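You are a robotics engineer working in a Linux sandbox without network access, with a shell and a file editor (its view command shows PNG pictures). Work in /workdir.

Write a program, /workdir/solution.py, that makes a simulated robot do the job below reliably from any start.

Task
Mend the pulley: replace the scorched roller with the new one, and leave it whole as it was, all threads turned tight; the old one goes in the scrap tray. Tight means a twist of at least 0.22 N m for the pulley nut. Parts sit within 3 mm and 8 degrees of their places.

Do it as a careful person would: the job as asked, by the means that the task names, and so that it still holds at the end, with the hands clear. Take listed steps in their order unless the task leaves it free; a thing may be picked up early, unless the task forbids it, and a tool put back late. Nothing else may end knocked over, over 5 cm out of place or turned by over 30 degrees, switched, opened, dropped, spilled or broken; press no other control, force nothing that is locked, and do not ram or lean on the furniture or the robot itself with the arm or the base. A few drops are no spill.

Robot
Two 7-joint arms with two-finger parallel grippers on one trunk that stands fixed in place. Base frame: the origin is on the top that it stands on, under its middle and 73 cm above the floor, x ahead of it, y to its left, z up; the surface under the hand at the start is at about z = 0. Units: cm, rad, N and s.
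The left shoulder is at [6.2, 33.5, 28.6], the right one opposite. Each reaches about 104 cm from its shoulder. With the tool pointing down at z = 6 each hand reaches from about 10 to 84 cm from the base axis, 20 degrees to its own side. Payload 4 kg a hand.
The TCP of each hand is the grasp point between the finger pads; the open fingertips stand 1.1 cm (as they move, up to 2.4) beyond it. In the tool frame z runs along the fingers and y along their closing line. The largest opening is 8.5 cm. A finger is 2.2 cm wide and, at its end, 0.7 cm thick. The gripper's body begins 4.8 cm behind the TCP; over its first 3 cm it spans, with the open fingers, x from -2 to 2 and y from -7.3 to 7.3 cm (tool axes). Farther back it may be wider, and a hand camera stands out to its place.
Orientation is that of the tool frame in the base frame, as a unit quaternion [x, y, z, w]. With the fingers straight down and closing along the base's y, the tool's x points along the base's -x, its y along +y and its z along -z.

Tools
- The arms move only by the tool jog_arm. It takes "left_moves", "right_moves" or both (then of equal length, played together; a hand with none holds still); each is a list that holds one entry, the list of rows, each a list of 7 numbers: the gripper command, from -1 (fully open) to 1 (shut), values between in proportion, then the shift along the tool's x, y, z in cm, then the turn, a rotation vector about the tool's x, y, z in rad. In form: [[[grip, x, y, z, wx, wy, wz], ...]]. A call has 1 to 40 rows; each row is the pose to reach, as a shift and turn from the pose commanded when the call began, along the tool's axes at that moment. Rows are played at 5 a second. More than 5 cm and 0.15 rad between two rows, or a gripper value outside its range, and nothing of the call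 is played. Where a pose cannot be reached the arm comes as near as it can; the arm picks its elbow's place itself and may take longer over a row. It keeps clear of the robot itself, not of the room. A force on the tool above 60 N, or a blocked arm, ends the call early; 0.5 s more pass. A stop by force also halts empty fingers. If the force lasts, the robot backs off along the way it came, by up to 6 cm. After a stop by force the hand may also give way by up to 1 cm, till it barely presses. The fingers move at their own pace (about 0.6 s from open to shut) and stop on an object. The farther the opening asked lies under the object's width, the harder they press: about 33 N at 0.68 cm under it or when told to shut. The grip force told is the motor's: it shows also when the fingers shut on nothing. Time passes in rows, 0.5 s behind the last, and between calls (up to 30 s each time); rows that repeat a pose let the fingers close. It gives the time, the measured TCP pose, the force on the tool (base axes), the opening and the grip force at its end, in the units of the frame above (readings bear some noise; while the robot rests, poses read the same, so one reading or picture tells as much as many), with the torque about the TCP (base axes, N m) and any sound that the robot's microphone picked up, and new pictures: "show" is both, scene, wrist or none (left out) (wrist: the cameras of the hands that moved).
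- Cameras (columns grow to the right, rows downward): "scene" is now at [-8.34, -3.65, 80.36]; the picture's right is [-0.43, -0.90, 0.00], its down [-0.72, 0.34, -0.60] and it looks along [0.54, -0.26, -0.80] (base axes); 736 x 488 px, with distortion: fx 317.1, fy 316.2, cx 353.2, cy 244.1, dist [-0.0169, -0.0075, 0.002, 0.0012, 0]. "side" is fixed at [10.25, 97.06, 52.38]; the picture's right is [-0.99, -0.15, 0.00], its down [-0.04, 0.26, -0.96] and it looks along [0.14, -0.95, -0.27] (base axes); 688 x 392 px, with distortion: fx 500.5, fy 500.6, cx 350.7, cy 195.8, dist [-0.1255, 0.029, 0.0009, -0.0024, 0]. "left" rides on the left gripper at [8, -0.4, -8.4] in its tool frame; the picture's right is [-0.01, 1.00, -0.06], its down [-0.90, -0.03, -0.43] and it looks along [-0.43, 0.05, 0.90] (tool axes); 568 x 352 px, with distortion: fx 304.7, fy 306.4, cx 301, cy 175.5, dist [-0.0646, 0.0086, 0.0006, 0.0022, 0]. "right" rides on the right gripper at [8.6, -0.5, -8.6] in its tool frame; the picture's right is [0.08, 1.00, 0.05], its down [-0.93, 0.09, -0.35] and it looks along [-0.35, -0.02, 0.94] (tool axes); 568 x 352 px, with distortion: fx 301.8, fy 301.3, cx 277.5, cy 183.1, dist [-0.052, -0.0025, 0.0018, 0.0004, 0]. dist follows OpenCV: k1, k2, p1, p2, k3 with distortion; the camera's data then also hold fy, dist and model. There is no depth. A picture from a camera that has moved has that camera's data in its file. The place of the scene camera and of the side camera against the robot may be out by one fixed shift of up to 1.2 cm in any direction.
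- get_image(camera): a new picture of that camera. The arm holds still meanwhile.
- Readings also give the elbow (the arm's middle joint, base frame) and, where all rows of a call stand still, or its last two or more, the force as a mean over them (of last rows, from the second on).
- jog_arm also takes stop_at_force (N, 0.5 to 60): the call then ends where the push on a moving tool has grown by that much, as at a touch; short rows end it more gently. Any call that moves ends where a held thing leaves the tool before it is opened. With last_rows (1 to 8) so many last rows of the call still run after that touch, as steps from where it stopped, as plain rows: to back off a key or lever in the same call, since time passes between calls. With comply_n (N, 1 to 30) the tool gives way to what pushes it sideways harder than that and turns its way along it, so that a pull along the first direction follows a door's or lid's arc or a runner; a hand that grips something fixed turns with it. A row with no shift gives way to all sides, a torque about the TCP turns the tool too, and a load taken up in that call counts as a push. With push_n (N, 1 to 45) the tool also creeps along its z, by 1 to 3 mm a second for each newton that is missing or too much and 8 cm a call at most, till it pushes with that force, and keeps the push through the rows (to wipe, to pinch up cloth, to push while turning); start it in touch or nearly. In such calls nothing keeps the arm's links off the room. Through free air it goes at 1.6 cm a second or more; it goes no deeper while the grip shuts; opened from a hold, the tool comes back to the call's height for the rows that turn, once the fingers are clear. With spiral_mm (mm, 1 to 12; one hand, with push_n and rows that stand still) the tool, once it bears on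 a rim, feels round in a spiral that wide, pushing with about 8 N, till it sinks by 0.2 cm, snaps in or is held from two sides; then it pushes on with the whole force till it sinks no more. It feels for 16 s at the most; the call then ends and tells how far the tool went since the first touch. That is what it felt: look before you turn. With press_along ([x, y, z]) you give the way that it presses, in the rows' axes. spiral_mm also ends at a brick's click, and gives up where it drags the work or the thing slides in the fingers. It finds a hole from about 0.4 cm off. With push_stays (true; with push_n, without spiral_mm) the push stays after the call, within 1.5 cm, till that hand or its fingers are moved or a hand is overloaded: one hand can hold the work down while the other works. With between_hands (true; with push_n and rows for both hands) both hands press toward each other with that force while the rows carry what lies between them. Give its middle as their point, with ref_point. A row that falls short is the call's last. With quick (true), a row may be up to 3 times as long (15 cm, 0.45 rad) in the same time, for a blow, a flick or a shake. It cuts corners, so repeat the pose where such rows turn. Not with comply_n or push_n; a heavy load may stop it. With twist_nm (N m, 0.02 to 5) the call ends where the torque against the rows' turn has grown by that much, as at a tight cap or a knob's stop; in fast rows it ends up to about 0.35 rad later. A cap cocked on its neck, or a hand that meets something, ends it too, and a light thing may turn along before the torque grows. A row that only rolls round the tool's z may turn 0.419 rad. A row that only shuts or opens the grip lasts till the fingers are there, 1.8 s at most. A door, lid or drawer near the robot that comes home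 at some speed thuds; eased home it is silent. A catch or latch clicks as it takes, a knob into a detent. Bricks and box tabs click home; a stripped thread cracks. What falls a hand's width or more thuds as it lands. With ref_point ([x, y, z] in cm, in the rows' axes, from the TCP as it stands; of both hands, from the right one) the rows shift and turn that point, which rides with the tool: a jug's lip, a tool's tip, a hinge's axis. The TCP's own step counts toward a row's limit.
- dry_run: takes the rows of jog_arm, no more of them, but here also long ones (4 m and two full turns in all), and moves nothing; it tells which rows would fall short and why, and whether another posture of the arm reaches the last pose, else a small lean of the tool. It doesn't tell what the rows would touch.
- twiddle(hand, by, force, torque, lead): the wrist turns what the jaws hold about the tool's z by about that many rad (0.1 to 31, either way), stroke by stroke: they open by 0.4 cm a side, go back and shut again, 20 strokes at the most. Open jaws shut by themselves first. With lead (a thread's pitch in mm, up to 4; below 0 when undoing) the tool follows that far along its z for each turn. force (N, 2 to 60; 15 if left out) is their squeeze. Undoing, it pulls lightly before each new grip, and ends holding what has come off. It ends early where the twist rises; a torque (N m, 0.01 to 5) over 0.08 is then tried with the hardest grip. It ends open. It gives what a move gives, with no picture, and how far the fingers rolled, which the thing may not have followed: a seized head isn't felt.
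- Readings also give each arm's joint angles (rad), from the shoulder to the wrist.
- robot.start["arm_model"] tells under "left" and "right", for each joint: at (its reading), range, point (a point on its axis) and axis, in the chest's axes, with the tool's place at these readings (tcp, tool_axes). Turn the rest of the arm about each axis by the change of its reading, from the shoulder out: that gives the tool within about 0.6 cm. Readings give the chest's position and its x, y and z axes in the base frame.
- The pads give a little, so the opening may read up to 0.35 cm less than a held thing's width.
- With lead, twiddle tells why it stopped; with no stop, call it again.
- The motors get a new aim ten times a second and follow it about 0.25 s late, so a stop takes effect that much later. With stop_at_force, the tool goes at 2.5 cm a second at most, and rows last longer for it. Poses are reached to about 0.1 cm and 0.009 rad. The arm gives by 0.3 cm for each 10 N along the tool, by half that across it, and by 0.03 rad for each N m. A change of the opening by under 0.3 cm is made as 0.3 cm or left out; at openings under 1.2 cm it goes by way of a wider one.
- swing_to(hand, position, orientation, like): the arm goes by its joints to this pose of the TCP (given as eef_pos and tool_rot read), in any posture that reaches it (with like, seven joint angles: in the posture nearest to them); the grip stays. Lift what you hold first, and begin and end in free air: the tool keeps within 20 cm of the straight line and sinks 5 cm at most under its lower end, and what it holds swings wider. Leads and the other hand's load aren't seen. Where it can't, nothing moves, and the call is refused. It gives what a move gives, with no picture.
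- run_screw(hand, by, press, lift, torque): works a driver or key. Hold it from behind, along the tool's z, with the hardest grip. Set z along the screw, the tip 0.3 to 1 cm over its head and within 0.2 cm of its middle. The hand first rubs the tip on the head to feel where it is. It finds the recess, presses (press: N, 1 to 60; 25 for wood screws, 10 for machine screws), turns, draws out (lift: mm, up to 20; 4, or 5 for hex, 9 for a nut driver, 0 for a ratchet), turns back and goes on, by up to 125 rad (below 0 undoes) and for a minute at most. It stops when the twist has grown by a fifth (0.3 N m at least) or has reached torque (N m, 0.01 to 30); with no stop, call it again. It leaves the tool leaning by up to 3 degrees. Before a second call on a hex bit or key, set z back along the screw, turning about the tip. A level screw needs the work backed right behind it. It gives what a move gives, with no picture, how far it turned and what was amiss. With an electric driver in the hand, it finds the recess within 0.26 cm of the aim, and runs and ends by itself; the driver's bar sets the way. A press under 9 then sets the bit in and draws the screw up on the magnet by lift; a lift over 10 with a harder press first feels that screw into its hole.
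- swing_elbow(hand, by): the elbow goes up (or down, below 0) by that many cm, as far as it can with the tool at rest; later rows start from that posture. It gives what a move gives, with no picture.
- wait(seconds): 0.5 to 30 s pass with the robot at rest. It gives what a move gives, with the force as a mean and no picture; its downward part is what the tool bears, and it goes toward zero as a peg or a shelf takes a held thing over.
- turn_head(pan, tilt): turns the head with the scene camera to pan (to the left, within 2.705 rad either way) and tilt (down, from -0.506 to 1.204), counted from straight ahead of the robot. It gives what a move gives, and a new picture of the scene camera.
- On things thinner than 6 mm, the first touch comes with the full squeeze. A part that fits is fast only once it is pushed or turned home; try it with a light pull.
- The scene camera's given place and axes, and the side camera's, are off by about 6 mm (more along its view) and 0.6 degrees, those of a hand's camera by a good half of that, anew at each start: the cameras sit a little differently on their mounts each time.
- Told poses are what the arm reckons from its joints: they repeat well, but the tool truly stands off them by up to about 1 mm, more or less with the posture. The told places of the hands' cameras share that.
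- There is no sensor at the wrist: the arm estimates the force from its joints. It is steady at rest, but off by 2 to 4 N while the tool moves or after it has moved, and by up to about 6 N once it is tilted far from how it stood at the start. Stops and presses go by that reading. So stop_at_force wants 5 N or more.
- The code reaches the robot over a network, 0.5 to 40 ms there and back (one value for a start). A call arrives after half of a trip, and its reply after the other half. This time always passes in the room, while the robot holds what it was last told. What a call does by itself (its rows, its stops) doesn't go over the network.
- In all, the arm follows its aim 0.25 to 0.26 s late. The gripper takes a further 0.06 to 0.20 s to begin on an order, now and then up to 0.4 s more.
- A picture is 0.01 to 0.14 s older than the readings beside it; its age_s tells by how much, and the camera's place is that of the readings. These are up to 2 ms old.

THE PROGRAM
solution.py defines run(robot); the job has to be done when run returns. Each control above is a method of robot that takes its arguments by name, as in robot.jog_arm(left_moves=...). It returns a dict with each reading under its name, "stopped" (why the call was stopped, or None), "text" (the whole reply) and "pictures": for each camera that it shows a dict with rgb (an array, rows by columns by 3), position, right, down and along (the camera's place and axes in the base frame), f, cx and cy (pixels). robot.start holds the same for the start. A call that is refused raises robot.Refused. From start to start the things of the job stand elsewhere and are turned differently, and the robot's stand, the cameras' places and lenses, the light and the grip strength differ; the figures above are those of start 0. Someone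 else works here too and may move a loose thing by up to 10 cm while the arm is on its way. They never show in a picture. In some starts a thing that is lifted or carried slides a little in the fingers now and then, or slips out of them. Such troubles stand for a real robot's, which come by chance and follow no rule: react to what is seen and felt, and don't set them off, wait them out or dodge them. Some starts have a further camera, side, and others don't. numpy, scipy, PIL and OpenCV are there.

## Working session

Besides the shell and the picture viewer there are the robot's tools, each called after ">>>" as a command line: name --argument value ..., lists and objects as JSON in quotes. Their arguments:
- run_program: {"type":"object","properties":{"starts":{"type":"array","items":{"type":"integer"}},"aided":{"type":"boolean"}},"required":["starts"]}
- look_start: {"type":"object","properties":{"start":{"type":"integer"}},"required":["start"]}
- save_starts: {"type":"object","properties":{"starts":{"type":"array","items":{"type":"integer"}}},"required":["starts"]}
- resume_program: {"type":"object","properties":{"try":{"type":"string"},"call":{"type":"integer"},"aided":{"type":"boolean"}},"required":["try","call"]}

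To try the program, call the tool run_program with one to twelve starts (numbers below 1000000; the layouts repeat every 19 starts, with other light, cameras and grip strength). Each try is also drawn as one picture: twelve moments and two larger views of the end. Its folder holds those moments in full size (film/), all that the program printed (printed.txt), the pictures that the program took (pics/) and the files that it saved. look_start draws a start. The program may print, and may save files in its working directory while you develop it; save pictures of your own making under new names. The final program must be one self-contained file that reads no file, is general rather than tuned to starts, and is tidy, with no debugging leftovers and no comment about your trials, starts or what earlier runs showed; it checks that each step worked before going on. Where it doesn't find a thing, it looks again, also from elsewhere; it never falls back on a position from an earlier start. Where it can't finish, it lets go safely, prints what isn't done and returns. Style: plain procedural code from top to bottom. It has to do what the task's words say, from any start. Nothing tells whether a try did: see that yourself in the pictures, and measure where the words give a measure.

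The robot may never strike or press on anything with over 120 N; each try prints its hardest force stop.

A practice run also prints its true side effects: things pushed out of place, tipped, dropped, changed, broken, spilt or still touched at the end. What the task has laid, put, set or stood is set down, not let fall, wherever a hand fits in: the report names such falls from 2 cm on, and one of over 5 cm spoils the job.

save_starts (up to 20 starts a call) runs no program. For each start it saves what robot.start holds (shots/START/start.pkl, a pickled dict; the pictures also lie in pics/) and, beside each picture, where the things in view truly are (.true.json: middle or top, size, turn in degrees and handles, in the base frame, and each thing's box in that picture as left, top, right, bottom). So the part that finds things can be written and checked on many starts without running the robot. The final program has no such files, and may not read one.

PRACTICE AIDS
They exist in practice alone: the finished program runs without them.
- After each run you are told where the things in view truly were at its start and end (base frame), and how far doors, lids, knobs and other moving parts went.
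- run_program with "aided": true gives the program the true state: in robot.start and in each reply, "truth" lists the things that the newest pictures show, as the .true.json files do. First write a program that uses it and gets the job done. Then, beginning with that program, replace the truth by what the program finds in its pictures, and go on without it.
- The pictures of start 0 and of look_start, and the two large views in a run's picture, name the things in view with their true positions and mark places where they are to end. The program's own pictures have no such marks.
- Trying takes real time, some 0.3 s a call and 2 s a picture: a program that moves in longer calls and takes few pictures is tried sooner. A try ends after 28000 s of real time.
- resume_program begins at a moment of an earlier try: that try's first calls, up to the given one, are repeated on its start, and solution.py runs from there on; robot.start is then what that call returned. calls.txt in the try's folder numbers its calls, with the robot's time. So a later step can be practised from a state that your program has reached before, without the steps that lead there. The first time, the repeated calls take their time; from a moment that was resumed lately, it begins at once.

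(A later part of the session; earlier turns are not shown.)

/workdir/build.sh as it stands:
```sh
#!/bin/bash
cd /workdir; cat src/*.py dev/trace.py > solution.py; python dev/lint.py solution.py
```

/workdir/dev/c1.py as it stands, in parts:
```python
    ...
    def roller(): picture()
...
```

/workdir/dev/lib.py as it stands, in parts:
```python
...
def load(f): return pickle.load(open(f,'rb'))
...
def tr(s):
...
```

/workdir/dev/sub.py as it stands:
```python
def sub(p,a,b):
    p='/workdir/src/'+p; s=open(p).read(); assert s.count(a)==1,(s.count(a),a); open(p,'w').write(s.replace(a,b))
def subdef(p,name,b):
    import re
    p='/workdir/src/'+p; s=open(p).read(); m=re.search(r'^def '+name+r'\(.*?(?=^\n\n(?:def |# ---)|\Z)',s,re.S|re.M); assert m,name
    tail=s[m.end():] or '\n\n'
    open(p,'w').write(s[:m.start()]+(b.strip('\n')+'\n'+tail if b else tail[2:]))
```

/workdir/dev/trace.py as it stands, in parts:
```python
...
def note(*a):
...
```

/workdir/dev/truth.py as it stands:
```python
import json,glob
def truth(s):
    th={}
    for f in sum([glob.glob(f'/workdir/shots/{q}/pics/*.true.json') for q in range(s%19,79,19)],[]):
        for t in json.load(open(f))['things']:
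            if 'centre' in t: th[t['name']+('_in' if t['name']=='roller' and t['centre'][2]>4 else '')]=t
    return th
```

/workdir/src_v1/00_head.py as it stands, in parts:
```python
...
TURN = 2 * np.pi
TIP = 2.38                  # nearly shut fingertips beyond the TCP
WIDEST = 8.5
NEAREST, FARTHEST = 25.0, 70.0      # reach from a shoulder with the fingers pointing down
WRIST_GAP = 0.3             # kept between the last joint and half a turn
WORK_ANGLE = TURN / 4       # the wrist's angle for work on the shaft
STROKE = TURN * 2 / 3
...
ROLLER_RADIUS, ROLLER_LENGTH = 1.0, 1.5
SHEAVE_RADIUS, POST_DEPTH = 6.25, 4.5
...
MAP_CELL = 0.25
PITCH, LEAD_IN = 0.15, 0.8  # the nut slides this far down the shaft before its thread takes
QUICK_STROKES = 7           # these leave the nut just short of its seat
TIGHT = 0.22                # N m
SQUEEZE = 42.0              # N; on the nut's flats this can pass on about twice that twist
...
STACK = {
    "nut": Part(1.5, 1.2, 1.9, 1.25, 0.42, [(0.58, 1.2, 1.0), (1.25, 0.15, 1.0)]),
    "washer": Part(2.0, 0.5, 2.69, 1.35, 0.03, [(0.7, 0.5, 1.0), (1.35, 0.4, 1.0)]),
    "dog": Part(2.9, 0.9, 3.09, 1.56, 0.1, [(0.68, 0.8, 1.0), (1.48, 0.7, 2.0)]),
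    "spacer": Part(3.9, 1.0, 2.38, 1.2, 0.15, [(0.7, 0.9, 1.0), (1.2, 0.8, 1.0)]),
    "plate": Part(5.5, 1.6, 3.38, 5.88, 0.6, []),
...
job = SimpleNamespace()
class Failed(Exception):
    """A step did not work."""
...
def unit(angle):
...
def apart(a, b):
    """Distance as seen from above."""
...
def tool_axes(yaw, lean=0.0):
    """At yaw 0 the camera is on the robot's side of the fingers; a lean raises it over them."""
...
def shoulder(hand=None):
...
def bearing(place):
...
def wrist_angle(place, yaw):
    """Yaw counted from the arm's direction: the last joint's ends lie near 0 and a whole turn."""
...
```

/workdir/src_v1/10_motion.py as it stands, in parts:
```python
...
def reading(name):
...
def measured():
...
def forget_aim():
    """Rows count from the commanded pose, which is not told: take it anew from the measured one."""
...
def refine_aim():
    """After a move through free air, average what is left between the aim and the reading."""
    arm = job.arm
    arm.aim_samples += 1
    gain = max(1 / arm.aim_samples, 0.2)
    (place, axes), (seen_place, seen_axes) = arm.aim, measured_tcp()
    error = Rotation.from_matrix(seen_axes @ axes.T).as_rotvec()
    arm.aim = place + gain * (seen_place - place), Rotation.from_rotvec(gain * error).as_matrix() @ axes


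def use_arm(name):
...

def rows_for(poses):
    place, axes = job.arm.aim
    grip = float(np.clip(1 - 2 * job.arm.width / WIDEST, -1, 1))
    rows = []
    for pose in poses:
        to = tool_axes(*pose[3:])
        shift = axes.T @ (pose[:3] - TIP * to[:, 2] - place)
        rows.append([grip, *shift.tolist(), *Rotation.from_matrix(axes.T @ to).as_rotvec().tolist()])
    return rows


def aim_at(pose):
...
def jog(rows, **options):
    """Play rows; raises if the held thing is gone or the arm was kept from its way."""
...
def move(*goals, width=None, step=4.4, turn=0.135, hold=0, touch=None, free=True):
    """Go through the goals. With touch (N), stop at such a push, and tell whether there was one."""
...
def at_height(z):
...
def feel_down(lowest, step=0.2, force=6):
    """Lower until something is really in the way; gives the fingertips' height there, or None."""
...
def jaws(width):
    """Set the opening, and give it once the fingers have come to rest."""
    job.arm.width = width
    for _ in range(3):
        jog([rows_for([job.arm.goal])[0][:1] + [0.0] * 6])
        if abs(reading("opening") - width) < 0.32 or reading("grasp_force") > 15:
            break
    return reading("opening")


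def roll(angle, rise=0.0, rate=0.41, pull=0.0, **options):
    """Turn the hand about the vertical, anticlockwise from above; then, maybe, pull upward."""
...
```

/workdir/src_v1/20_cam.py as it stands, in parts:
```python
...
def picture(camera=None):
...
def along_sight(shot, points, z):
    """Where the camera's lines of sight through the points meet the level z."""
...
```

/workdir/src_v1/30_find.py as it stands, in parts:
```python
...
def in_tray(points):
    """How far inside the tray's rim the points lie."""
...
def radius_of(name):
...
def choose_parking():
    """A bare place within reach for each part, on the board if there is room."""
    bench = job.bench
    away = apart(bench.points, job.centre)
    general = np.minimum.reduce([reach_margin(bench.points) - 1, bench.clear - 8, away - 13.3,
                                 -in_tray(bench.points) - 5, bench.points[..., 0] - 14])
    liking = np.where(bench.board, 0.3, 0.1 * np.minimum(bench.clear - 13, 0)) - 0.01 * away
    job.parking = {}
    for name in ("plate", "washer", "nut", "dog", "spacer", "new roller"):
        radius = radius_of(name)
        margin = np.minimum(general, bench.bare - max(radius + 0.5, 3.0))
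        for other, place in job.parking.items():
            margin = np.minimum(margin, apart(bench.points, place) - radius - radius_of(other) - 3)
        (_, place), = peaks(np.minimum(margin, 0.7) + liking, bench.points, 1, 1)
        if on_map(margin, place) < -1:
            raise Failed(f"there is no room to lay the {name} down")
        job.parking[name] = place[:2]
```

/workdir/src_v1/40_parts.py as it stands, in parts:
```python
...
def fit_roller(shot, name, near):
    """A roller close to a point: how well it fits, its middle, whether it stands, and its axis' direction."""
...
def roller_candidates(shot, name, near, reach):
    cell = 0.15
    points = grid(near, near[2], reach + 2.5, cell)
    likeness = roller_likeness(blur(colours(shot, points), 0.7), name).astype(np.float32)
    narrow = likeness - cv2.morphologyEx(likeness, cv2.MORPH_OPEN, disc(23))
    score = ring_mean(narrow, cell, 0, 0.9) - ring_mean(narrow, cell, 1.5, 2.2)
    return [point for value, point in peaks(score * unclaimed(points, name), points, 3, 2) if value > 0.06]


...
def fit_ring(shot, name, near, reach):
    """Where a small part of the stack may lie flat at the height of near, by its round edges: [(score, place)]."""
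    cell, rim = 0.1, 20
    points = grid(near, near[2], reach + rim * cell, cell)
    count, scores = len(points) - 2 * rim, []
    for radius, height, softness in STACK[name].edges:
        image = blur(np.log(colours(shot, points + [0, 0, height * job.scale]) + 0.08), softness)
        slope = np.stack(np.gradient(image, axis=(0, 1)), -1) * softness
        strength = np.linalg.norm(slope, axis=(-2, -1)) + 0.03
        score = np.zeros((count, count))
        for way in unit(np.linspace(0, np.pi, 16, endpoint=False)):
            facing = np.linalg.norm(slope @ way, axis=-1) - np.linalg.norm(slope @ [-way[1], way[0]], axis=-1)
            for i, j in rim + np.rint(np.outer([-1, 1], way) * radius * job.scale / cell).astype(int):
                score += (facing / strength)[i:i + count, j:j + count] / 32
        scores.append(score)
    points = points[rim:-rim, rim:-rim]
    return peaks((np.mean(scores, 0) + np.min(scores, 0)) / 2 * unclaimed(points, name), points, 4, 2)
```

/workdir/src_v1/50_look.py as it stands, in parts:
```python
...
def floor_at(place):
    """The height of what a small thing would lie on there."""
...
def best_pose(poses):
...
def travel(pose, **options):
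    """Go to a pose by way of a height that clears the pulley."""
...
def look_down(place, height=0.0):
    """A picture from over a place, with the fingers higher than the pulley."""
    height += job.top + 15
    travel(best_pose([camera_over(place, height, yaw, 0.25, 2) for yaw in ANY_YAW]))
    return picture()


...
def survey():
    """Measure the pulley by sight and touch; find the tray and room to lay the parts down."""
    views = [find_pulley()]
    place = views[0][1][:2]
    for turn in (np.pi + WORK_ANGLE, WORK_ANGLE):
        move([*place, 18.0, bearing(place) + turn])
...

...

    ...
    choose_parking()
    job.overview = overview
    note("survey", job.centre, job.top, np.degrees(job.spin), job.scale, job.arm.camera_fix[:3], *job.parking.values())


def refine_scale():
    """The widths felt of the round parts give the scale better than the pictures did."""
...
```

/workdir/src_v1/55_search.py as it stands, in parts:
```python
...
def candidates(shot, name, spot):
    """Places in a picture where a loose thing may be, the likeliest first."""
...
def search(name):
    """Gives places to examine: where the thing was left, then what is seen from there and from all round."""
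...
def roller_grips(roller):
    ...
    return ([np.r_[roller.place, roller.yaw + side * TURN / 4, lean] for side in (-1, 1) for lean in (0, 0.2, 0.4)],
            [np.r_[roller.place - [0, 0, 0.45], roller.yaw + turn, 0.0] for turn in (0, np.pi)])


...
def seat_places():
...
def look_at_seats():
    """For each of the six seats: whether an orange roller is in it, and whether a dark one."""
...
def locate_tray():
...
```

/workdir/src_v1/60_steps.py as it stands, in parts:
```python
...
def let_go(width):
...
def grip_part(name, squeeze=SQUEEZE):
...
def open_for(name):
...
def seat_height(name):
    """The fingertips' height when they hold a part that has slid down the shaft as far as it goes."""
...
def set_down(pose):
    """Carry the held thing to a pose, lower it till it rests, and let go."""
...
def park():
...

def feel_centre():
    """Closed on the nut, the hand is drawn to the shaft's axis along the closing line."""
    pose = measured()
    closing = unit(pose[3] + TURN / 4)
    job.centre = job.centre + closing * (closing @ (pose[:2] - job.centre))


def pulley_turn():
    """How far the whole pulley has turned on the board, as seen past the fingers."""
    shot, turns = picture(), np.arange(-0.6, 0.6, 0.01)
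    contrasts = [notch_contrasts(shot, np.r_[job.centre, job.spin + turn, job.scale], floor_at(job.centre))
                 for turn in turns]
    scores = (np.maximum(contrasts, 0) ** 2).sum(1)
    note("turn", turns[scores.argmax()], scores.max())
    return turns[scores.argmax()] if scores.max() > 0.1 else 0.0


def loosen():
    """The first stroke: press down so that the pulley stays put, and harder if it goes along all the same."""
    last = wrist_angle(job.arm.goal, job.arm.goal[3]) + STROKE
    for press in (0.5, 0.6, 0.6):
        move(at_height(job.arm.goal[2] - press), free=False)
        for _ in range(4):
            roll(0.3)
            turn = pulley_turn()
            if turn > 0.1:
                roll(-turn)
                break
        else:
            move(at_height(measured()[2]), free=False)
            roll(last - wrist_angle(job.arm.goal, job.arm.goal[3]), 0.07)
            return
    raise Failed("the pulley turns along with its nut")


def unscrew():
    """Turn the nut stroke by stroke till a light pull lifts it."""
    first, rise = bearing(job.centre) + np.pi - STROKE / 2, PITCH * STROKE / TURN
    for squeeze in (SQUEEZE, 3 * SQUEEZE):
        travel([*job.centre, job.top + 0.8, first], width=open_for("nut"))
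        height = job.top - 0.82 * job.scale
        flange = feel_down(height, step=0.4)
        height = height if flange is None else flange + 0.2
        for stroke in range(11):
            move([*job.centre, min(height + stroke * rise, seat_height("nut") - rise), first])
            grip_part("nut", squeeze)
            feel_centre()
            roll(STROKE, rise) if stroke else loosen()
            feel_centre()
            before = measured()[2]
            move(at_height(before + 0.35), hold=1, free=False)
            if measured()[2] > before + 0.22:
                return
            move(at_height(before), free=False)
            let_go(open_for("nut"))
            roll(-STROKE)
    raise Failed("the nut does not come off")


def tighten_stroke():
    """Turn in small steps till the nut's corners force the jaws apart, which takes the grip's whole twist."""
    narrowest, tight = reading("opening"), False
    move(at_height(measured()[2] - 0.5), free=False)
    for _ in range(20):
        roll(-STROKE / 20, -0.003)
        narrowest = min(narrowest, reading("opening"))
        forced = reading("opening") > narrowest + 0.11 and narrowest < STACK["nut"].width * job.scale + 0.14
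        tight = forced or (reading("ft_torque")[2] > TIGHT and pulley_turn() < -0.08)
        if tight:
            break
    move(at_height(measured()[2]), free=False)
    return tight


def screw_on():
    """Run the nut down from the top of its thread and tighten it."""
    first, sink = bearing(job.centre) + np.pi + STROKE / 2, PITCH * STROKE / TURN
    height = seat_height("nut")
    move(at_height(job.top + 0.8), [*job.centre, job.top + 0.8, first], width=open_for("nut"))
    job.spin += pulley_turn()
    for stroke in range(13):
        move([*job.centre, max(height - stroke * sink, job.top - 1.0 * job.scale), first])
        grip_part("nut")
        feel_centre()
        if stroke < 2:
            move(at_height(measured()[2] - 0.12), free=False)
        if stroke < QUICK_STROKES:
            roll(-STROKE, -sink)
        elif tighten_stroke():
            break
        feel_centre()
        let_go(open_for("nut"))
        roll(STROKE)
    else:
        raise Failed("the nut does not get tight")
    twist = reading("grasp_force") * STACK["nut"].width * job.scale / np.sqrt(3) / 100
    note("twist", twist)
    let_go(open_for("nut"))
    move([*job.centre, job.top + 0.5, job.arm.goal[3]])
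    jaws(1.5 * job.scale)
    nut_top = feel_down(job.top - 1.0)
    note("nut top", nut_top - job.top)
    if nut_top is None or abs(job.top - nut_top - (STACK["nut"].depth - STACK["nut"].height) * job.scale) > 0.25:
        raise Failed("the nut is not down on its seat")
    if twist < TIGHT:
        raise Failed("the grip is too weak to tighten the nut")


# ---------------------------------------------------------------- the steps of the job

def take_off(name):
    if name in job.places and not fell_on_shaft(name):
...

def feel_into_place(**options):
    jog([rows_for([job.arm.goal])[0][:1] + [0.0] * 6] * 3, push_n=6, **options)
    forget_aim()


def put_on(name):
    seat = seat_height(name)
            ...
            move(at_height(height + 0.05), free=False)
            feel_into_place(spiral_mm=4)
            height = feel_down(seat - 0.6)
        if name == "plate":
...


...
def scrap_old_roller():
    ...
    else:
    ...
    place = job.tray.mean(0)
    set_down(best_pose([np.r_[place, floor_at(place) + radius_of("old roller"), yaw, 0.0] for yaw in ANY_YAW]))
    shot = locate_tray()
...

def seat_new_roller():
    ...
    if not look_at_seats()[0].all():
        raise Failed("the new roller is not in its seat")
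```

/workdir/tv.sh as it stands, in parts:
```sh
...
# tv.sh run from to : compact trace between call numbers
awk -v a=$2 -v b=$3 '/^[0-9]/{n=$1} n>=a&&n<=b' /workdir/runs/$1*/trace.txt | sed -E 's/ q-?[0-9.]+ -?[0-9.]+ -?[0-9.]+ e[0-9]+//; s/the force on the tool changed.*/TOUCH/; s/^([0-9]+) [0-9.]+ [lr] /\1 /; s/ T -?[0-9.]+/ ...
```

```bash
cd /workdir && awk '/seated nut/{f=1} f' runs/022_start31/trace.txt | tail -n +48 | sed -E 's/ q-?[0-9.]+ -?[0-9.]+ -?[0-9.]+ e[0-9]+//' | awk 'NR%4==1 || /#/ || /TRUE/ || /jaws/' | cut -c1-125 | tail -55; awk '/seated nut/{f=1} f' runs/022_start31/trace.txt | tail -24 | sed -E 's/ q-?[0-9.]+ -?[0-9.]+ -?[0-9.]+ e[0-9]+//' | cut -c1-125; grep "survey" runs/022_start31/trace.txt | grep "#"; grep "TRUE pulley nut" runs/022_start31/trace.txt
```

```text
289 482.6 l roll<tighten_stroke [26.59 1.24 12.23] -128.9 F -3.7 0.6 11.4 T -0.04 w 2.22 82  
293 485.5 l roll<tighten_stroke [26.58 1.25 12.21] -177.0 F -4.1 2.4 11.6 T -0.12 w 2.22 82  
297 488.3 l roll<tighten_stroke [26.61 1.27 12.19] 135.0 F -3.8 2.5 12.1 T -0.15 w 2.22 82  
301 491.2 l roll<tighten_stroke [26.63 1.28 12.18] 87.0 F -2.6 2.2 9.9 T -0.1 w 2.22 82  
305 494.1 l roll<tighten_stroke [26.64 1.25 12.17] 39.2 F -3.0 2.6 8.5 T -0.08 w 2.22 82  
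309 497.0 l tighten_stroke<screw_on [26.65 1.24 12.16] 3.0 F 1.5 -1.0 -1.4 T -0.1 w 2.22 82  
310 497.9 l jaws<let_go [26.65 1.25 12.25] 3.0 F -0.4 0.2 -0.7 T -0.06 w 3.35 0  
313 504.2 l jaws<grip [26.60 1.21 12.38] -117.3 F -1.0 0.2 -0.4 T -0.07 w 2.22 83  
317 507.1 l roll<tighten_stroke [26.59 1.22 12.36] -152.8 F -2.5 1.9 10.1 T -0.15 w 2.22 83  
321 509.9 l roll<tighten_stroke [26.59 1.24 12.34] 159.3 F -3.6 1.4 10.3 T -0.05 w 2.22 83  
325 513.0 l roll<tighten_stroke [26.63 1.24 12.32] 111.0 F -3.4 2.6 10.6 T -0.03 w 2.22 82  
329 515.9 l roll<tighten_stroke [26.68 1.24 12.30] 63.0 F -3.3 1.9 9.8 T -0.14 w 2.22 82  
333 518.8 l roll<tighten_stroke [26.69 1.21 12.28] 15.1 F -1.6 0.7 8.6 T -0.01 w 2.22 82  
336 521.1 l jaws<let_go [26.61 1.27 12.39] 3.0 F -2.2 -0.4 -0.6 T -0.14 w 3.35 0  
337 525.3 l roll<screw_on [26.64 1.19 12.39] -117.1 F -1.0 0.0 -0.8 T -0.12 w 3.35 0  
339 527.5 l jaws<grip [26.63 1.16 12.37] -117.1 F -0.8 0.0 -0.7 T -0.24 w 2.22 82  
341 529.2 l roll<tighten_stroke [26.62 1.17 12.37] -129.1 F -2.6 0.2 10.1 T -0.19 w 2.22 82  
345 532.0 l roll<tighten_stroke [26.61 1.18 12.35] -177.0 F -2.2 2.7 9.8 T -0.09 w 2.22 82  
349 534.9 l roll<tighten_stroke [26.63 1.24 12.34] 135.1 F -2.8 1.4 10.4 T -0.12 w 2.22 82  
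353 537.8 l roll<tighten_stroke [26.66 1.24 12.32] 87.0 F -2.6 0.6 9.3 T -0.02 w 2.22 82  
357 540.7 l roll<tighten_stroke [26.69 1.21 12.29] 39.0 F -1.7 2.1 6.3 T -0.01 w 2.22 82  
361 543.7 l tighten_stroke<screw_on [26.69 1.20 12.28] 2.9 F 0.6 -2.9 0.2 T -0.14 w 2.22 82  
362 544.6 l jaws<let_go [26.63 1.25 12.40] 2.9 F -1.2 -0.8 0.3 T -0.16 w 3.35 0  
365 551.1 l jaws<grip [26.64 1.20 12.45] -117.2 F -0.3 -0.5 0.0 T -0.2 w 2.22 82  
369 553.9 l roll<tighten_stroke [26.65 1.20 12.43] -152.8 F -3.4 1.5 10.1 T -0.14 w 2.22 82  
373 556.8 l roll<tighten_stroke [26.66 1.19 12.42] 159.1 F -2.2 0.7 8.5 T -0.14 w 2.22 82  
377 559.6 l roll<tighten_stroke [26.65 1.19 12.40] 111.2 F -2.5 1.3 6.7 T -0.02 w 2.22 82  
381 562.5 l roll<tighten_stroke [26.67 1.18 12.37] 63.0 F -2.3 1.1 5.9 T 0.0 w 2.22 83  
385 565.4 l roll<tighten_stroke [26.68 1.17 12.36] 16.4 F -2.5 1.5 8.3 T 0.47 w 2.22 83  
      TRUE pulley nut [26.7, 1.2, 12.3] 162.0 0
   # 386 turn 0.01 0.42
387 566.1 l roll<tighten_stroke [26.68 1.17 12.36] 4.8 F -3.1 0.9 11.5 T 0.86 w 2.22 82  
      TRUE pulley nut [26.7, 1.2, 12.3] 151.0 0
   # 388 turn 0.01 0.52
389 566.9 l tighten_stroke<screw_on [26.68 1.18 12.36] 4.1 F -0.7 -2.0 0.0 T 0.64 w 2.22 82  
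390 568.7 l jaws<let_go [26.68 1.18 12.36] 4.0 F -0.9 0.2 0.8 T -0.16 w 3.39 0  
393 575.0 l jaws<grip [26.70 1.22 12.43] -117.1 F -4.0 0.9 3.3 T -0.06 w 2.22 82  
      TRUE pulley nut [26.7, 1.2, 12.3] 141.0 0
   # 396 turn -0.01 0.45
      TRUE thrust washer [26.7, 1.2, 11.5] -83.0 0
      TRUE pulley nut [26.7, 1.2, 12.3] 135.0 0
   # 398 turn 0.00 0.48
400 PIC p400_pulley_turn_tighten_stroke.pkl
      TRUE starter dog [26.6, 1.2, 10.8] -82.0 0
   # 400 turn 0.00 0.53
402 580.0 l roll<tighten_stroke [26.76 1.18 12.36] -174.5 F -1.4 0.3 7.8 T 1.09 w 2.07 51  
   # 403 twist 0.57
404 581.6 l jaws<let_go [26.63 1.19 12.56] -176.9 F -1.0 0.0 -0.1 T -0.1 w 3.35 0  
405 582.4 l screw_on [26.66 1.19 13.96] -176.9 F -1.3 -0.6 -0.6 T -0.26 w 3.35 0  
406 583.3 l jaws<screw_on [26.66 1.19 13.96] -176.9 F -1.2 -0.6 -0.6 T -0.28 w 1.56 0  
   # 408 nut top -0.29
396 PIC p396_pulley_turn_tighten_stroke.pkl
      TRUE pulley nut [26.7, 1.2, 12.3] 141.0 0
   # 396 turn -0.01 0.45
397 577.3 l roll<tighten_stroke [26.74 1.24 12.40] -138.9 F -2.3 0.4 7.3 T 1.12 w 2.22 82  
398 PIC p398_pulley_turn_tighten_stroke.pkl
      TRUE thrust washer [26.7, 1.2, 11.5] -83.0 0
      TRUE pulley nut [26.7, 1.2, 12.3] 135.0 0
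   # 398 turn 0.00 0.48
399 578.0 l roll<tighten_stroke [26.67 1.18 12.38] -151.4 F -2.1 0.1 8.5 T 0.64 w 2.15 76  
400 PIC p400_pulley_turn_tighten_stroke.pkl
      TRUE starter dog [26.6, 1.2, 10.8] -82.0 0
   # 400 turn 0.00 0.53
401 579.3 l roll<tighten_stroke [26.66 1.18 12.36] -164.4 F -2.4 -0.3 8.1 T 0.19 w 1.95 43  
402 580.0 l roll<tighten_stroke [26.76 1.18 12.36] -174.5 F -1.4 0.3 7.8 T 1.09 w 2.07 51  
403 580.7 l tighten_stroke<screw_on [26.75 1.18 12.37] -175.2 F 1.0 -3.6 -0.8 T 0.57 w 2.07 50  
   # 403 twist 0.57
404 581.6 l jaws<let_go [26.63 1.19 12.56] -176.9 F -1.0 0.0 -0.1 T -0.1 w 3.35 0  
405 582.4 l screw_on [26.66 1.19 13.96] -176.9 F -1.3 -0.6 -0.6 T -0.26 w 3.35 0  
406 583.3 l jaws<screw_on [26.66 1.19 13.96] -176.9 F -1.2 -0.6 -0.6 T -0.28 w 1.56 0  
407 585.4 l feel_down<screw_on [26.73 1.16 13.01] -176.9 F -0.6 0.3 -0.2 T -0.19 w 1.56 0 the force on the tool changed by as
408 586.3 l feel_down<screw_on [26.74 1.15 13.00] -176.9 F -1.5 0.9 4.3 T -0.18 w 1.56 0  
   # 408 nut top -0.29
409 588.0 l travel<look_down [23.17 0.52 30.78] -179.9 F -0.9 1.3 -0.7 T -0.12 w 1.56 0  
410 PIC p410_look_down.pkl
   # 12 survey [26.70 1.26] 13.29 39.97 1.02 [-0.25 -0.12 -0.02] [30.20 17.51] [24.95 -26.99] [14.95 8.26] [28.45 -12.24] [33.20 30.01] [21.95 -32.49]
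      TRUE pulley nut [26.6, 1.3, 12.5] 112.0 0
      TRUE pulley nut [26.6, 1.3, 12.5] 129.0 0
      TRUE pulley nut [26.6, 1.3, 12.6] 147.0 0
      TRUE pulley nut [26.6, 1.3, 12.6] 164.0 0
      TRUE pulley nut [26.6, 1.3, 12.6] -179.0 0
      TRUE pulley nut [26.5, 1.2, 16.2] 123.0 0
      TRUE pulley nut [14.9, 8.2, 1.6] 105.0 0
      TRUE pulley nut [26.5, 1.3, 14.8] -88.0 0
      TRUE pulley nut [26.6, 1.2, 13.3] -87.0 0
      TRUE pulley nut [26.7, 1.2, 12.3] 162.0 0
      TRUE pulley nut [26.7, 1.2, 12.3] 151.0 0
      TRUE pulley nut [26.7, 1.2, 12.3] 141.0 0
      TRUE pulley nut [26.7, 1.2, 12.3] 135.0 0
```

```bash
cd /workdir && cat > /tmp/d.py <<'E'
exec(open('dev/lib.py').read())
for s in range(19):
    t,k=tr(s); L=np.array([6.2,33.5]); R=np.array([6.2,-33.5])
    c=t['sliding sheave']['centre']; r=t.get('roller',{}).get('centre',[0,0,0]); y=t['scrap tray']['centre']
    print(s,'k%.2f'%k,c[:2],r[:2],t.get('roller',{}).get('tilt'),y[:2],'L',[round(float(apart(p,L))) for p in(c,r,y)],'R',[round(float(apart(p,R))) for p in(c,r,y)], 'r-c %.0f'%apart(r,c))
E
python /tmp/d.py
```

```text
0 k1.03 [27.7, -5.2] [23.6, -17.2] 6 [31.1, -21.8] L [44, 54, 61] R [36, 24, 28] r-c 13
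1 k0.92 [32.9, 20.0] [33.3, -1.9] 6 [42.0, -0.3] L [30, 45, 49] R [60, 42, 49] r-c 22
2 k0.94 [25.6, 3.1] [36.5, 7.9] 7 [34.3, -9.7] L [36, 40, 52] R [41, 51, 37] r-c 12
3 k1.08 [37.4, 1.5] [33.2, -15.9] 6 [42.0, -13.4] L [45, 56, 59] R [47, 32, 41] r-c 18
4 k0.93 [31.2, 0.9] [22.4, -13.1] 90 [35.1, -17.5] L [41, 49, 59] R [43, 26, 33] r-c 17
5 k1.00 [35.0, -7.2] [28.5, -24.2] 6 [38.9, -22.5] L [50, 62, 65] R [39, 24, 35] r-c 18
6 k0.99 [24.1, -4.9] [32.7, -14.2] 6 [23.1, -26.1] L [42, 55, 62] R [34, 33, 18] r-c 13
7 k0.97 [34.0, -0.6] [30.6, -16.4] 0 [38.9, -19.6] L [44, 56, 62] R [43, 30, 36] r-c 16
8 k1.04 [22.4, -1.3] [15.6, -12.7] 6 [25.2, -20.7] L [38, 47, 57] R [36, 23, 23] r-c 13
9 k0.97 [35.3, 4.1] [30.8, -9.0] 1 [38.9, -15.0] L [41, 49, 58] R [48, 35, 38] r-c 14
10 k1.08 [28.8, 0.4] [27.1, -14.4] 2 [36.7, -18.6] L [40, 52, 60] R [41, 28, 34] r-c 15
11 k1.03 [34.3, 1.9] [27.5, -15.6] 4 [35.2, -14.3] L [42, 54, 56] R [45, 28, 35] r-c 19
12 k1.02 [26.6, 1.3] [36.1, -6.8] 7 [36.8, -19.0] L [38, 50, 61] R [40, 40, 34] r-c 12
13 k1.03 [34.2, 13.2] [32.4, -2.0] 0 [41.6, -2.0] L [35, 44, 50] R [54, 41, 47] r-c 15
14 k1.02 [37.6, 11.5] [28.7, -8.3] 5 [42.5, -3.3] L [38, 47, 52] R [55, 34, 47] r-c 22
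15 k1.07 [37.0, -2.3] [31.1, -23.2] 0 [40.1, -17.6] L [47, 62, 61] R [44, 27, 37] r-c 22
16 k0.97 [36.3, 3.6] [33.4, -7.1] 6 [40.5, -15.8] L [42, 49, 60] R [48, 38, 39] r-c 11
17 k1.04 [21.1, 5.9] [21.9, -7.3] 0 [32.2, -14.7] L [31, 44, 55] R [42, 31, 32] r-c 13
18 k1.05 [29.2, 1.0] [27.8, -11.8] 6 [36.0, -16.8] L [40, 50, 58] R [41, 31, 34] r-c 13
```

```bash
cd /workdir && cat > /tmp/e.py <<'E'
exec(open('dev/sub.py').read())
sub('00_head.py','WRIST_GAP = 0.3             # kept between the last joint and half a turn\n','')
sub('00_head.py','WORK_ANGLE = TURN / 4 ','WORK_ANGLE = TURN / 3 ')
sub('00_head.py','QUICK_STROKES = 7           # these leave the nut just short of its seat\n','')
sub('50_look.py','for turn in (np.pi + WORK_ANGLE, WORK_ANGLE):','for turn in (TURN * 3 / 4, TURN / 4):')
subdef('40_parts.py','unclaimed','''
def unclaimed(shot, points, name):
    """Leaves out the lines of sight that meet other things whose places are known."""
    known = [(place, radius_of(other)) for other, place in job.places.items()
             if other != name and other not in job.astray]
    known += [(np.r_[job.centre, job.top - depth], 1.0) for depth in range(6)]
    if "plate" in job.places:
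        known += [(place, ROLLER_RADIUS) for index, place in enumerate(seat_places()) if index != job.seat]
    elif name not in STACK:
        known += [(np.r_[job.centre, floor_at(job.centre)], SHEAVE_RADIUS * job.scale)]
    return np.all([apart(along_sight(shot, points, place[2]), place) > radius + 0.4 for place, radius in known], axis=0)
''')
sub('40_parts.py','score * unclaimed(points, name)','score * unclaimed(shot, points, name)')
sub('40_parts.py','/ 2 * unclaimed(points, name)','/ 2 * unclaimed(shot, points, name)')
E
python /tmp/e.py; cat > dev/t4.py <<'E'
exec(open('dev/lib.py').read())
def st(d,f):
    vars(job).update(load(d+'/job.pkl')); s=load(f); vars(job).update(s['state']); return s
for d in sorted(glob.glob('runs/022_start*')):
    f=sorted(glob.glob(d+'/p*locate_tray.pkl'))
    for g in f:
        s=st(d,g); near=np.r_[job.tray.mean(0),job.board+1.4]
        print(g[-40:],[(p.round(1),round(float(in_tray(p)),1),round(float(fit_roller(s,'old roller',p).score),2)) for p in roller_candidates(s,'old roller',near,7)])
    job.places={}; job.astray=set(); job.seat=None
    print([p.round(1) for p in candidates(job.overview,'new roller',job.centre)])
    s=st(d,sorted(glob.glob(d+'/p*look_at_seats.pkl'))[0]); job.seat=load(d+'/job.pkl')['seat']
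    print([p.round(1) for p in candidates(s,'new roller',job.centre)])
    for g in sorted(glob.glob(d+'/p*search.pkl')):
        s=st(d,g); print([p.round(1) for p in candidates(s,'new roller',job.centre)])
E
python dev/t4.py
```

```text
2_start23/p133_look_down_locate_tray.pkl [(array([37. , -8. ,  2.1]), -3.1, 0.25), (array([ 32.3, -23. ,   2.1]), -1.3, 0.25), (array([ 38.8, -23.7,   2.1]), -1.3, 0.25)]
2_start23/p140_look_down_locate_tray.pkl [(array([ 35.2, -17.7,   2.1]), 4.8, 0.54), (array([ 38.7, -23.7,   2.1]), -1.0, 0.26), (array([ 32.4, -23.1,   2.1]), -1.1, 0.25)]
[array([ 22.6, -12.7,   1.7])]
[array([ 22.6, -12.6,   1.7]), array([ 42.6, -17.7,   0.5])]
[array([ 22.8, -12.7,   1.7])]
[array([ 22.6, -12.7,   1.7])]
[array([ 22.8, -12.9,   1.7])]
[array([ 22.6, -12.9,   1.7])]
[array([ 22.8, -12.6,   1.7])]
[array([ 22.6, -13.2,   1.7])]
2_start31/p140_look_down_locate_tray.pkl [(array([ 43.5, -20.1,   2.3]), -1.2, 0.28), (array([ 41.4, -22.7,   2.3]), -1.2, 0.24), (array([ 40.1, -24.3,   2.3]), -1.1, 0.23)]
2_start31/p147_look_down_locate_tray.pkl [(array([ 37. , -19. ,   2.3]), 4.7, 0.51), (array([ 43.4, -20. ,   2.3]), -1.0, 0.31), (array([ 40.9, -23.3,   2.3]), -1.1, 0.25)]
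[array([36.2, -6.9,  1.9])]
[array([36.2, -7. ,  1.9])]
```

```bash
cd /workdir && grep -c "def unclaimed(shot" src/40_parts.py && cat > /tmp/e.py <<'E'
exec(open('dev/sub.py').read())
subdef('60_steps.py','feel_centre','''
def feel_centre():
    """Closed on the nut, the hand is drawn to the shaft's axis along the closing line."""
    pose = measured()
    closing = unit(pose[3] + TURN / 4)
    job.centre = job.centre + closing * (closing @ (pose[:2] - job.centre))


def grip_nut(height, yaw, squeeze=SQUEEZE):
    """Take hold of the nut on its thread, where it does not count as carried."""
    move([*job.centre, height, yaw])
    grip_part("nut", squeeze)
    job.arm.held = None
    feel_centre()


def nut_lifts():
    """Try the gripped nut with a light pull."""
    before = measured()[2]
    move(at_height(before + 0.35), hold=1, free=False)
    lifted = measured()[2] > before + 0.22
    move(at_height(before), free=False)
    return lifted


def nut_gap(opening):
    """How far the nut's top stands over its place, by touch."""
    move([*job.centre, job.top + 1.2, job.arm.goal[3]])
    jaws(opening * job.scale)
    height = feel_down(job.top - 1.0)
    move(at_height(job.top + 1.2))
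    jaws(open_for("nut"))
    if height is None:
        raise Failed("the nut is not on the shaft")
    note("nut gap", height - job.top + (STACK["nut"].depth - STACK["nut"].height) * job.scale)
    return height - job.top + (STACK["nut"].depth - STACK["nut"].height) * job.scale
''')
subdef('60_steps.py','unscrew','''
def unscrew():
    """Turn the nut stroke by stroke till a light pull lifts it."""
    first, rise = bearing(job.centre) + np.pi - STROKE / 2, PITCH * STROKE / TURN
    for squeeze in (SQUEEZE, 3 * SQUEEZE):
        travel([*job.centre, job.top + 0.8, first], width=open_for("nut"))
        height = job.top - 0.82 * job.scale
        flange = feel_down(height, step=0.4)
        height = height if flange is None else flange + 0.2
        for stroke in range(12):
            grip_nut(min(height + stroke * rise, seat_height("nut") - rise), first, squeeze)
            if stroke:
                roll(STROKE, rise)
            else:
                loosen()
            feel_centre()
            if nut_lifts():
                job.arm.held = "nut"
                note("strokes", stroke + 1)
                return
            let_go(open_for("nut"))
            roll(-STROKE)
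    raise Failed("the nut does not come off")
''')
subdef('60_steps.py','tighten_stroke','''
def tighten_stroke():
    """Turn in small steps, pressing down, and tell whether the nut has got tight.

    It is when its corners force the jaws apart, which takes the grip's whole twist, or when the
    twist felt is far beyond that reading's noise, or when the pulley begins to go along."""
    move(at_height(measured()[2] - 0.5), free=False)
    narrowest, twists, tight = reading("opening"), [0.0], False
    for _ in range(24):
        roll(-STROKE / 24, -0.003)
        narrowest, twist = min(narrowest, reading("opening")), reading("ft_torque")[2] - np.median(twists)
        twists.append(reading("ft_torque")[2])
        forced = reading("opening") > narrowest + 0.11 and narrowest < STACK["nut"].width * job.scale + 0.14
        tight = forced or twist > 2.4 * TIGHT or (twist > 1.3 * TIGHT and pulley_turn() < -0.08)
        if tight:
            note("tight", forced, twist, reading("grasp_force"))
            break
    move(at_height(measured()[2]), free=False)
    return tight
''')
subdef('60_steps.py','screw_on','''
def screw_on():
    """Start the nut on its thread, run it down till it is near its seat, and tighten it."""
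    first, sink = bearing(job.centre) + np.pi + STROKE / 2, PITCH * STROKE / TURN
    travel([*job.centre, job.top + 1.2, first], width=open_for("nut"))
    job.spin += pulley_turn()
    for stroke in range(6):
        grip_nut(seat_height("nut") - 0.05 * stroke, first)
        move(at_height(measured()[2] - 0.15), free=False)
        roll(-STROKE, -sink)
        caught = not nut_lifts()
        let_go(open_for("nut"))
        roll(STROKE)
        if caught:
            break
    else:
        raise Failed("the nut does not take its thread")
    note("caught", stroke + 1)
    gap = nut_gap(0.0)
    for stroke in range(14):
        grip_nut(job.top + max(gap, 0.1) - 1.08 * job.scale, first, SQUEEZE if gap > 2 * sink else 1.3 * SQUEEZE)
        if gap > 2 * sink:
            roll(-STROKE, -sink)
        elif tighten_stroke():
            break
        gap -= sink
        feel_centre()
        let_go(open_for("nut"))
        forget_aim()
        roll(STROKE)
    else:
        raise Failed("the nut does not get tight")
    note("turns", (stroke + (wrist_angle(job.centre, first) - wrist_angle(job.centre, job.arm.goal[3])) / STROKE) * 2 / 3)
    let_go(open_for("nut"))
    if abs(nut_gap(1.5)) > 0.25:
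        raise Failed("the nut is not down on its seat")
''')
E
python /tmp/e.py; sed -n '/^def roll/,/^def swing/p' src/10_motion.py | head -3; grep -n "pull=\|rate=\|twist_nm" src/*.py
```

```text
1
def roll(angle, rise=0.0, rate=0.41, pull=0.0, **options):
    """Turn the hand about the vertical, anticlockwise from above; then, maybe, pull upward."""
    count = int(np.ceil(abs(angle) / rate))
src/10_motion.py:139:def roll(angle, rise=0.0, rate=0.41, pull=0.0, **options):
```

```bash
cd /workdir && cat > /tmp/e.py <<'E'
exec(open('dev/sub.py').read())
subdef('10_motion.py','roll','''
def roll(yaw, rise=0.0):
    """Turn the upright hand to a yaw, the way that its wrist allows."""
    pose = job.arm.goal
    angle = wrist_angle(pose, yaw) - wrist_angle(pose, pose[3])
    shares = np.linspace(0, 1, int(abs(angle) / 0.41) + 2)[1:]
    if jog([[0, 0, -rise * share, 0, 0, -angle * share] for share in shares]):
        forget_aim()
    else:
        aim_at(pose + [0, 0, rise, angle, 0])
''')
subdef('10_motion.py','rows_for','''
def rows_for(poses):
    place, axes = job.arm.aim
    return [np.r_[axes.T @ (pose[:3] - TIP * to[:, 2] - place), Rotation.from_matrix(axes.T @ to).as_rotvec()]
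            for pose in poses for to in [tool_axes(*pose[3:])]]
''')
sub('10_motion.py','''    arm = job.arm
    job.now = job.robot.jog_arm(**{f"{arm.name}_moves": [rows]}, **options)
''','''    arm = job.arm
    rows = [np.r_[np.clip(1 - 2 * arm.width / WIDEST, -1, 1), row].tolist() for row in rows]
    job.now = job.robot.jog_arm(**{f"{arm.name}_moves": [rows]}, **options)
''')
sub('10_motion.py','jog([rows_for([job.arm.goal])[0][:1] + [0.0] * 6])','jog(np.zeros((1, 6)))')
sub('60_steps.py','''def feel_into_place(**options):
    jog([rows_for([job.arm.goal])[0][:1] + [0.0] * 6] * 3, push_n=6, **options)
    forget_aim()


''','')
sub('60_steps.py','''            feel_into_place(spiral_mm=4)
''','''            jog(np.zeros((3, 6)), push_n=6, spiral_mm=4)
            forget_aim()
''')
sub('60_steps.py','''    last = wrist_angle(job.arm.goal, job.arm.goal[3]) + STROKE
''','''    last = job.arm.goal[3] + STROKE
''')
sub('60_steps.py','roll(0.3)','roll(job.arm.goal[3] + 0.3)')
sub('60_steps.py','roll(-turn)','roll(job.arm.goal[3] - turn)')
sub('60_steps.py','roll(last - wrist_angle(job.arm.goal, job.arm.goal[3]), 0.07)','roll(last, 0.07)')
sub('60_steps.py','roll(STROKE, rise)','roll(first + STROKE, rise)')
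sub('60_steps.py','''            roll(-STROKE)
''','''            roll(first)
''')
sub('60_steps.py','roll(-STROKE / 24, -0.003)','roll(job.arm.goal[3] - STROKE / 24, -0.003)')
s=open('src/60_steps.py').read()
s=s.replace('roll(-STROKE, -sink)','roll(first - STROKE, -sink)').replace('        forget_aim()\n        roll(STROKE)\n','        roll(first)\n').replace('        roll(STROKE)\n','        roll(first)\n')
open('src/60_steps.py','w').write(s)
sub('60_steps.py','job.top + max(gap, 0.1) - 1.08 * job.scale','job.top + max(gap, 0) - 0.95 * job.scale')
sub('60_steps.py','''    move(at_height(measured()[2]), free=False)
    return tight
''','''    move(at_height(measured()[2]), free=False)
    job.arm.aim_samples = 0
    return tight
''')
sub('60_steps.py','''    let_go(open_for("nut"))
    if abs(nut_gap(1.5)) > 0.25:
        raise Failed("the nut is not down on its seat")
''','''    if reading("grasp_force") * STACK["nut"].width * job.scale / np.sqrt(3) / 100 < TIGHT:
        raise Failed("the grip is too weak to tighten the nut")
    let_go(open_for("nut"))
    if abs(nut_gap(1.5)) > 0.25:
        raise Failed("the nut is not down on its seat")
''')
E
python /tmp/e.py; ./build.sh; sed -n '/^def screw_on/,/^# ---/p' src/60_steps.py
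```

```text
unused: ['_N']
def screw_on():
    """Start the nut on its thread, run it down till it is near its seat, and tighten it."""
    first, sink = bearing(job.centre) + np.pi + STROKE / 2, PITCH * STROKE / TURN
    travel([*job.centre, job.top + 1.2, first], width=open_for("nut"))
    job.spin += pulley_turn()
    for stroke in range(6):
        grip_nut(seat_height("nut") - 0.05 * stroke, first)
        move(at_height(measured()[2] - 0.15), free=False)
        roll(first - STROKE, -sink)
        caught = not nut_lifts()
        let_go(open_for("nut"))
        roll(first)
        if caught:
            break
    else:
        raise Failed("the nut does not take its thread")
    note("caught", stroke + 1)
    gap = nut_gap(0.0)
    for stroke in range(14):
        grip_nut(job.top + max(gap, 0) - 0.95 * job.scale, first, SQUEEZE if gap > 2 * sink else 1.3 * SQUEEZE)
        if gap > 2 * sink:
            roll(first - STROKE, -sink)
        elif tighten_stroke():
            break
        gap -= sink
        feel_centre()
        let_go(open_for("nut"))
        roll(first)
    else:
        raise Failed("the nut does not get tight")
    note("turns", (stroke + (wrist_angle(job.centre, first) - wrist_angle(job.centre, job.arm.goal[3])) / STROKE) * 2 / 3)
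    if reading("grasp_force") * STACK["nut"].width * job.scale / np.sqrt(3) / 100 < TIGHT:
        raise Failed("the grip is too weak to tighten the nut")
    let_go(open_for("nut"))
    if abs(nut_gap(1.5)) > 0.25:
        raise Failed("the nut is not down on its seat")


# ---------------------------------------------------------------- the steps of the job
```

```bash
cd /workdir && cat > /tmp/e.py <<'E'
exec(open('dev/sub.py').read())
sub('60_steps.py','def nut_gap(opening):','def nut_gap():')
sub('60_steps.py','jaws(opening * job.scale)','jaws(1.5 * job.scale)')
subdef('60_steps.py','screw_on','''
def start_nut():
    """Turn the nut, with a light press, till its thread holds it."""
    first = bearing(job.centre) + np.pi + STROKE / 2
    travel([*job.centre, job.top + 1.2, first], width=open_for("nut"))
    for stroke in range(6):
        grip_nut(seat_height("nut") - 0.05 * stroke, first)
        move(at_height(measured()[2] - 0.15), free=False)
        roll(first - STROKE, -FEED)
        caught = not nut_lifts()
        let_go(open_for("nut"))
        roll(first)
        if caught:
            note("caught", stroke + 1)
            return
    raise Failed("the nut does not take its thread")


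def tighten_nut():
    """Run the nut down till it is near its seat, then go on gently till it is tight."""
    first = bearing(job.centre) + np.pi + STROKE / 2
    gap = nut_gap()
    job.spin += pulley_turn()
    for stroke in range(14):
        grip_nut(job.top + max(gap, 0) - 0.95 * job.scale, first, 1.3 * SQUEEZE)
        if gap > 2 * FEED:
            roll(first - STROKE, -FEED)
        elif tighten_stroke():
            break
        gap -= FEED
        feel_centre()
        let_go(open_for("nut"))
        roll(first)
    else:
        raise Failed("the nut does not get tight")
    note("turns", (stroke + (wrist_angle(job.centre, first) - wrist_angle(job.centre, job.arm.goal[3])) / STROKE) * 2 / 3)
    if reading("grasp_force") * STACK["nut"].width * job.scale / np.sqrt(3) / 100 < TIGHT:
        raise Failed("the grip is too weak to tighten the nut")
    let_go(open_for("nut"))
    if abs(nut_gap()) > 0.25:
        raise Failed("the nut is not down on its seat")
''')
sub('00_head.py','PITCH, LEAD_IN = 0.15, 0.8  # the nut slides this far down the shaft before its thread takes\n','''LEAD_IN = 0.8               # the nut slides this far down the shaft before its thread takes
FEED = 0.1                  # and then goes this far in a stroke
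''')
sub('60_steps.py','first, rise = bearing(job.centre) + np.pi - STROKE / 2, PITCH * STROKE / TURN','first = bearing(job.centre) + np.pi - STROKE / 2')
sub('60_steps.py','min(height + stroke * rise, seat_height("nut") - rise)','min(height + stroke * FEED, seat_height("nut") - FEED)')
sub('60_steps.py','roll(first + STROKE, rise)','roll(first + STROKE, FEED)')
sub('60_steps.py','''    set_down(best_pose([np.r_[place, floor_at(place) + radius_of("old roller"), yaw, 0.0] for yaw in ANY_YAW]))''',
'''    set_down(best_pose([np.r_[place, floor_at(place) + radius_of("old roller"), yaw, lean]
                        for yaw in ANY_YAW for lean in (0.0, 0.4)]))''')
sub('55_search.py','''[np.r_[roller.place - [0, 0, 0.45], roller.yaw + turn, 0.0] for turn in (0, np.pi)])''','''[np.r_[roller.place - [0, 0, 0.45], roller.yaw + turn, lean] for turn in (0, np.pi) for lean in (0, 0.3)])''')
sub('30_find.py','''- 0.01 * away
''','''- 0.01 * away
    liking += 0.03 * np.minimum(FARTHEST - 10 - apart(bench.points, shoulder()), 0)
''')
sub('50_look.py','''    job.overview = overview
''','''    seen = candidates(overview, "new roller", job.centre)
    job.places["new roller"] = seen[0] if seen else np.r_[job.centre, job.top]
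    job.astray = set() if seen else {"new roller"}
    job.overview = overview  # DEV
''')
sub('60_steps.py','''        raise Failed("the new roller is not in its seat")
''','''        raise Failed("the new roller is not in its seat")
    job.astray.discard("new roller")
''')
open('src/90_run.py','w').write('''def free_hand():
    """Put down what is carried, or else let go of what is gripped."""
    if job.arm.held:
        park()
    elif reading("grasp_force") > 8 and reading("opening") > 0.5:
        jaws(reading("opening") + 0.6)


def attempt(purpose, step, *what):
    """Do a step; after a mishap, free the hand and begin the step again."""
    for _ in range(4):
        try:
            free_hand()
            return step(*what)
        except (Failed, job.robot.Refused) as trouble:
            print(f"Trouble while trying to {purpose}: {trouble}.")
            note("TROUBLE", purpose, trouble)
            picture()  # DEV
    raise Failed(purpose)


def run(robot):
    vars(job).update(robot=robot, now=robot.start, arms={}, places={}, yaws={}, widths={}, astray=set(), seat=None)
    use_arm("left")
    try:
        attempt("find the pulley", survey)
        for name in STACK:
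            attempt(f"take the {name} off", take_off, name)
        refine_scale()
        attempt("scrap the old roller", scrap_old_roller)
        attempt("seat the new roller", seat_new_roller)
        for name in reversed(STACK):
            attempt(f"put the {name} on", put_on, name)
        attempt("start the nut", start_nut)
        attempt("tighten the nut", tighten_nut)
        print("The pulley is mended.")
    except Failed as purpose:
        print(f"The pulley is not mended. Not done: {purpose}, and all that follows.")
    try:
        attempt("take the hand away", rest_arm)
    except Failed as purpose:
        print(f"Not done: {purpose}.")


''')
s=open('src/60_steps.py').read()
s=s.replace('    picture()\n','    picture()  # DEV\n')
open('src/60_steps.py','w').write(s)
E
python /tmp/e.py; ./build.sh; grep -n "DEV" src/*.py
```

```text
unused: ['_N']
src/50_look.py:117:    job.overview = overview  # DEV
src/60_steps.py:303:    picture()  # DEV
src/60_steps.py:311:        picture()  # DEV
src/60_steps.py:313:        picture()  # DEV
src/90_run.py:18:            picture()  # DEV
```

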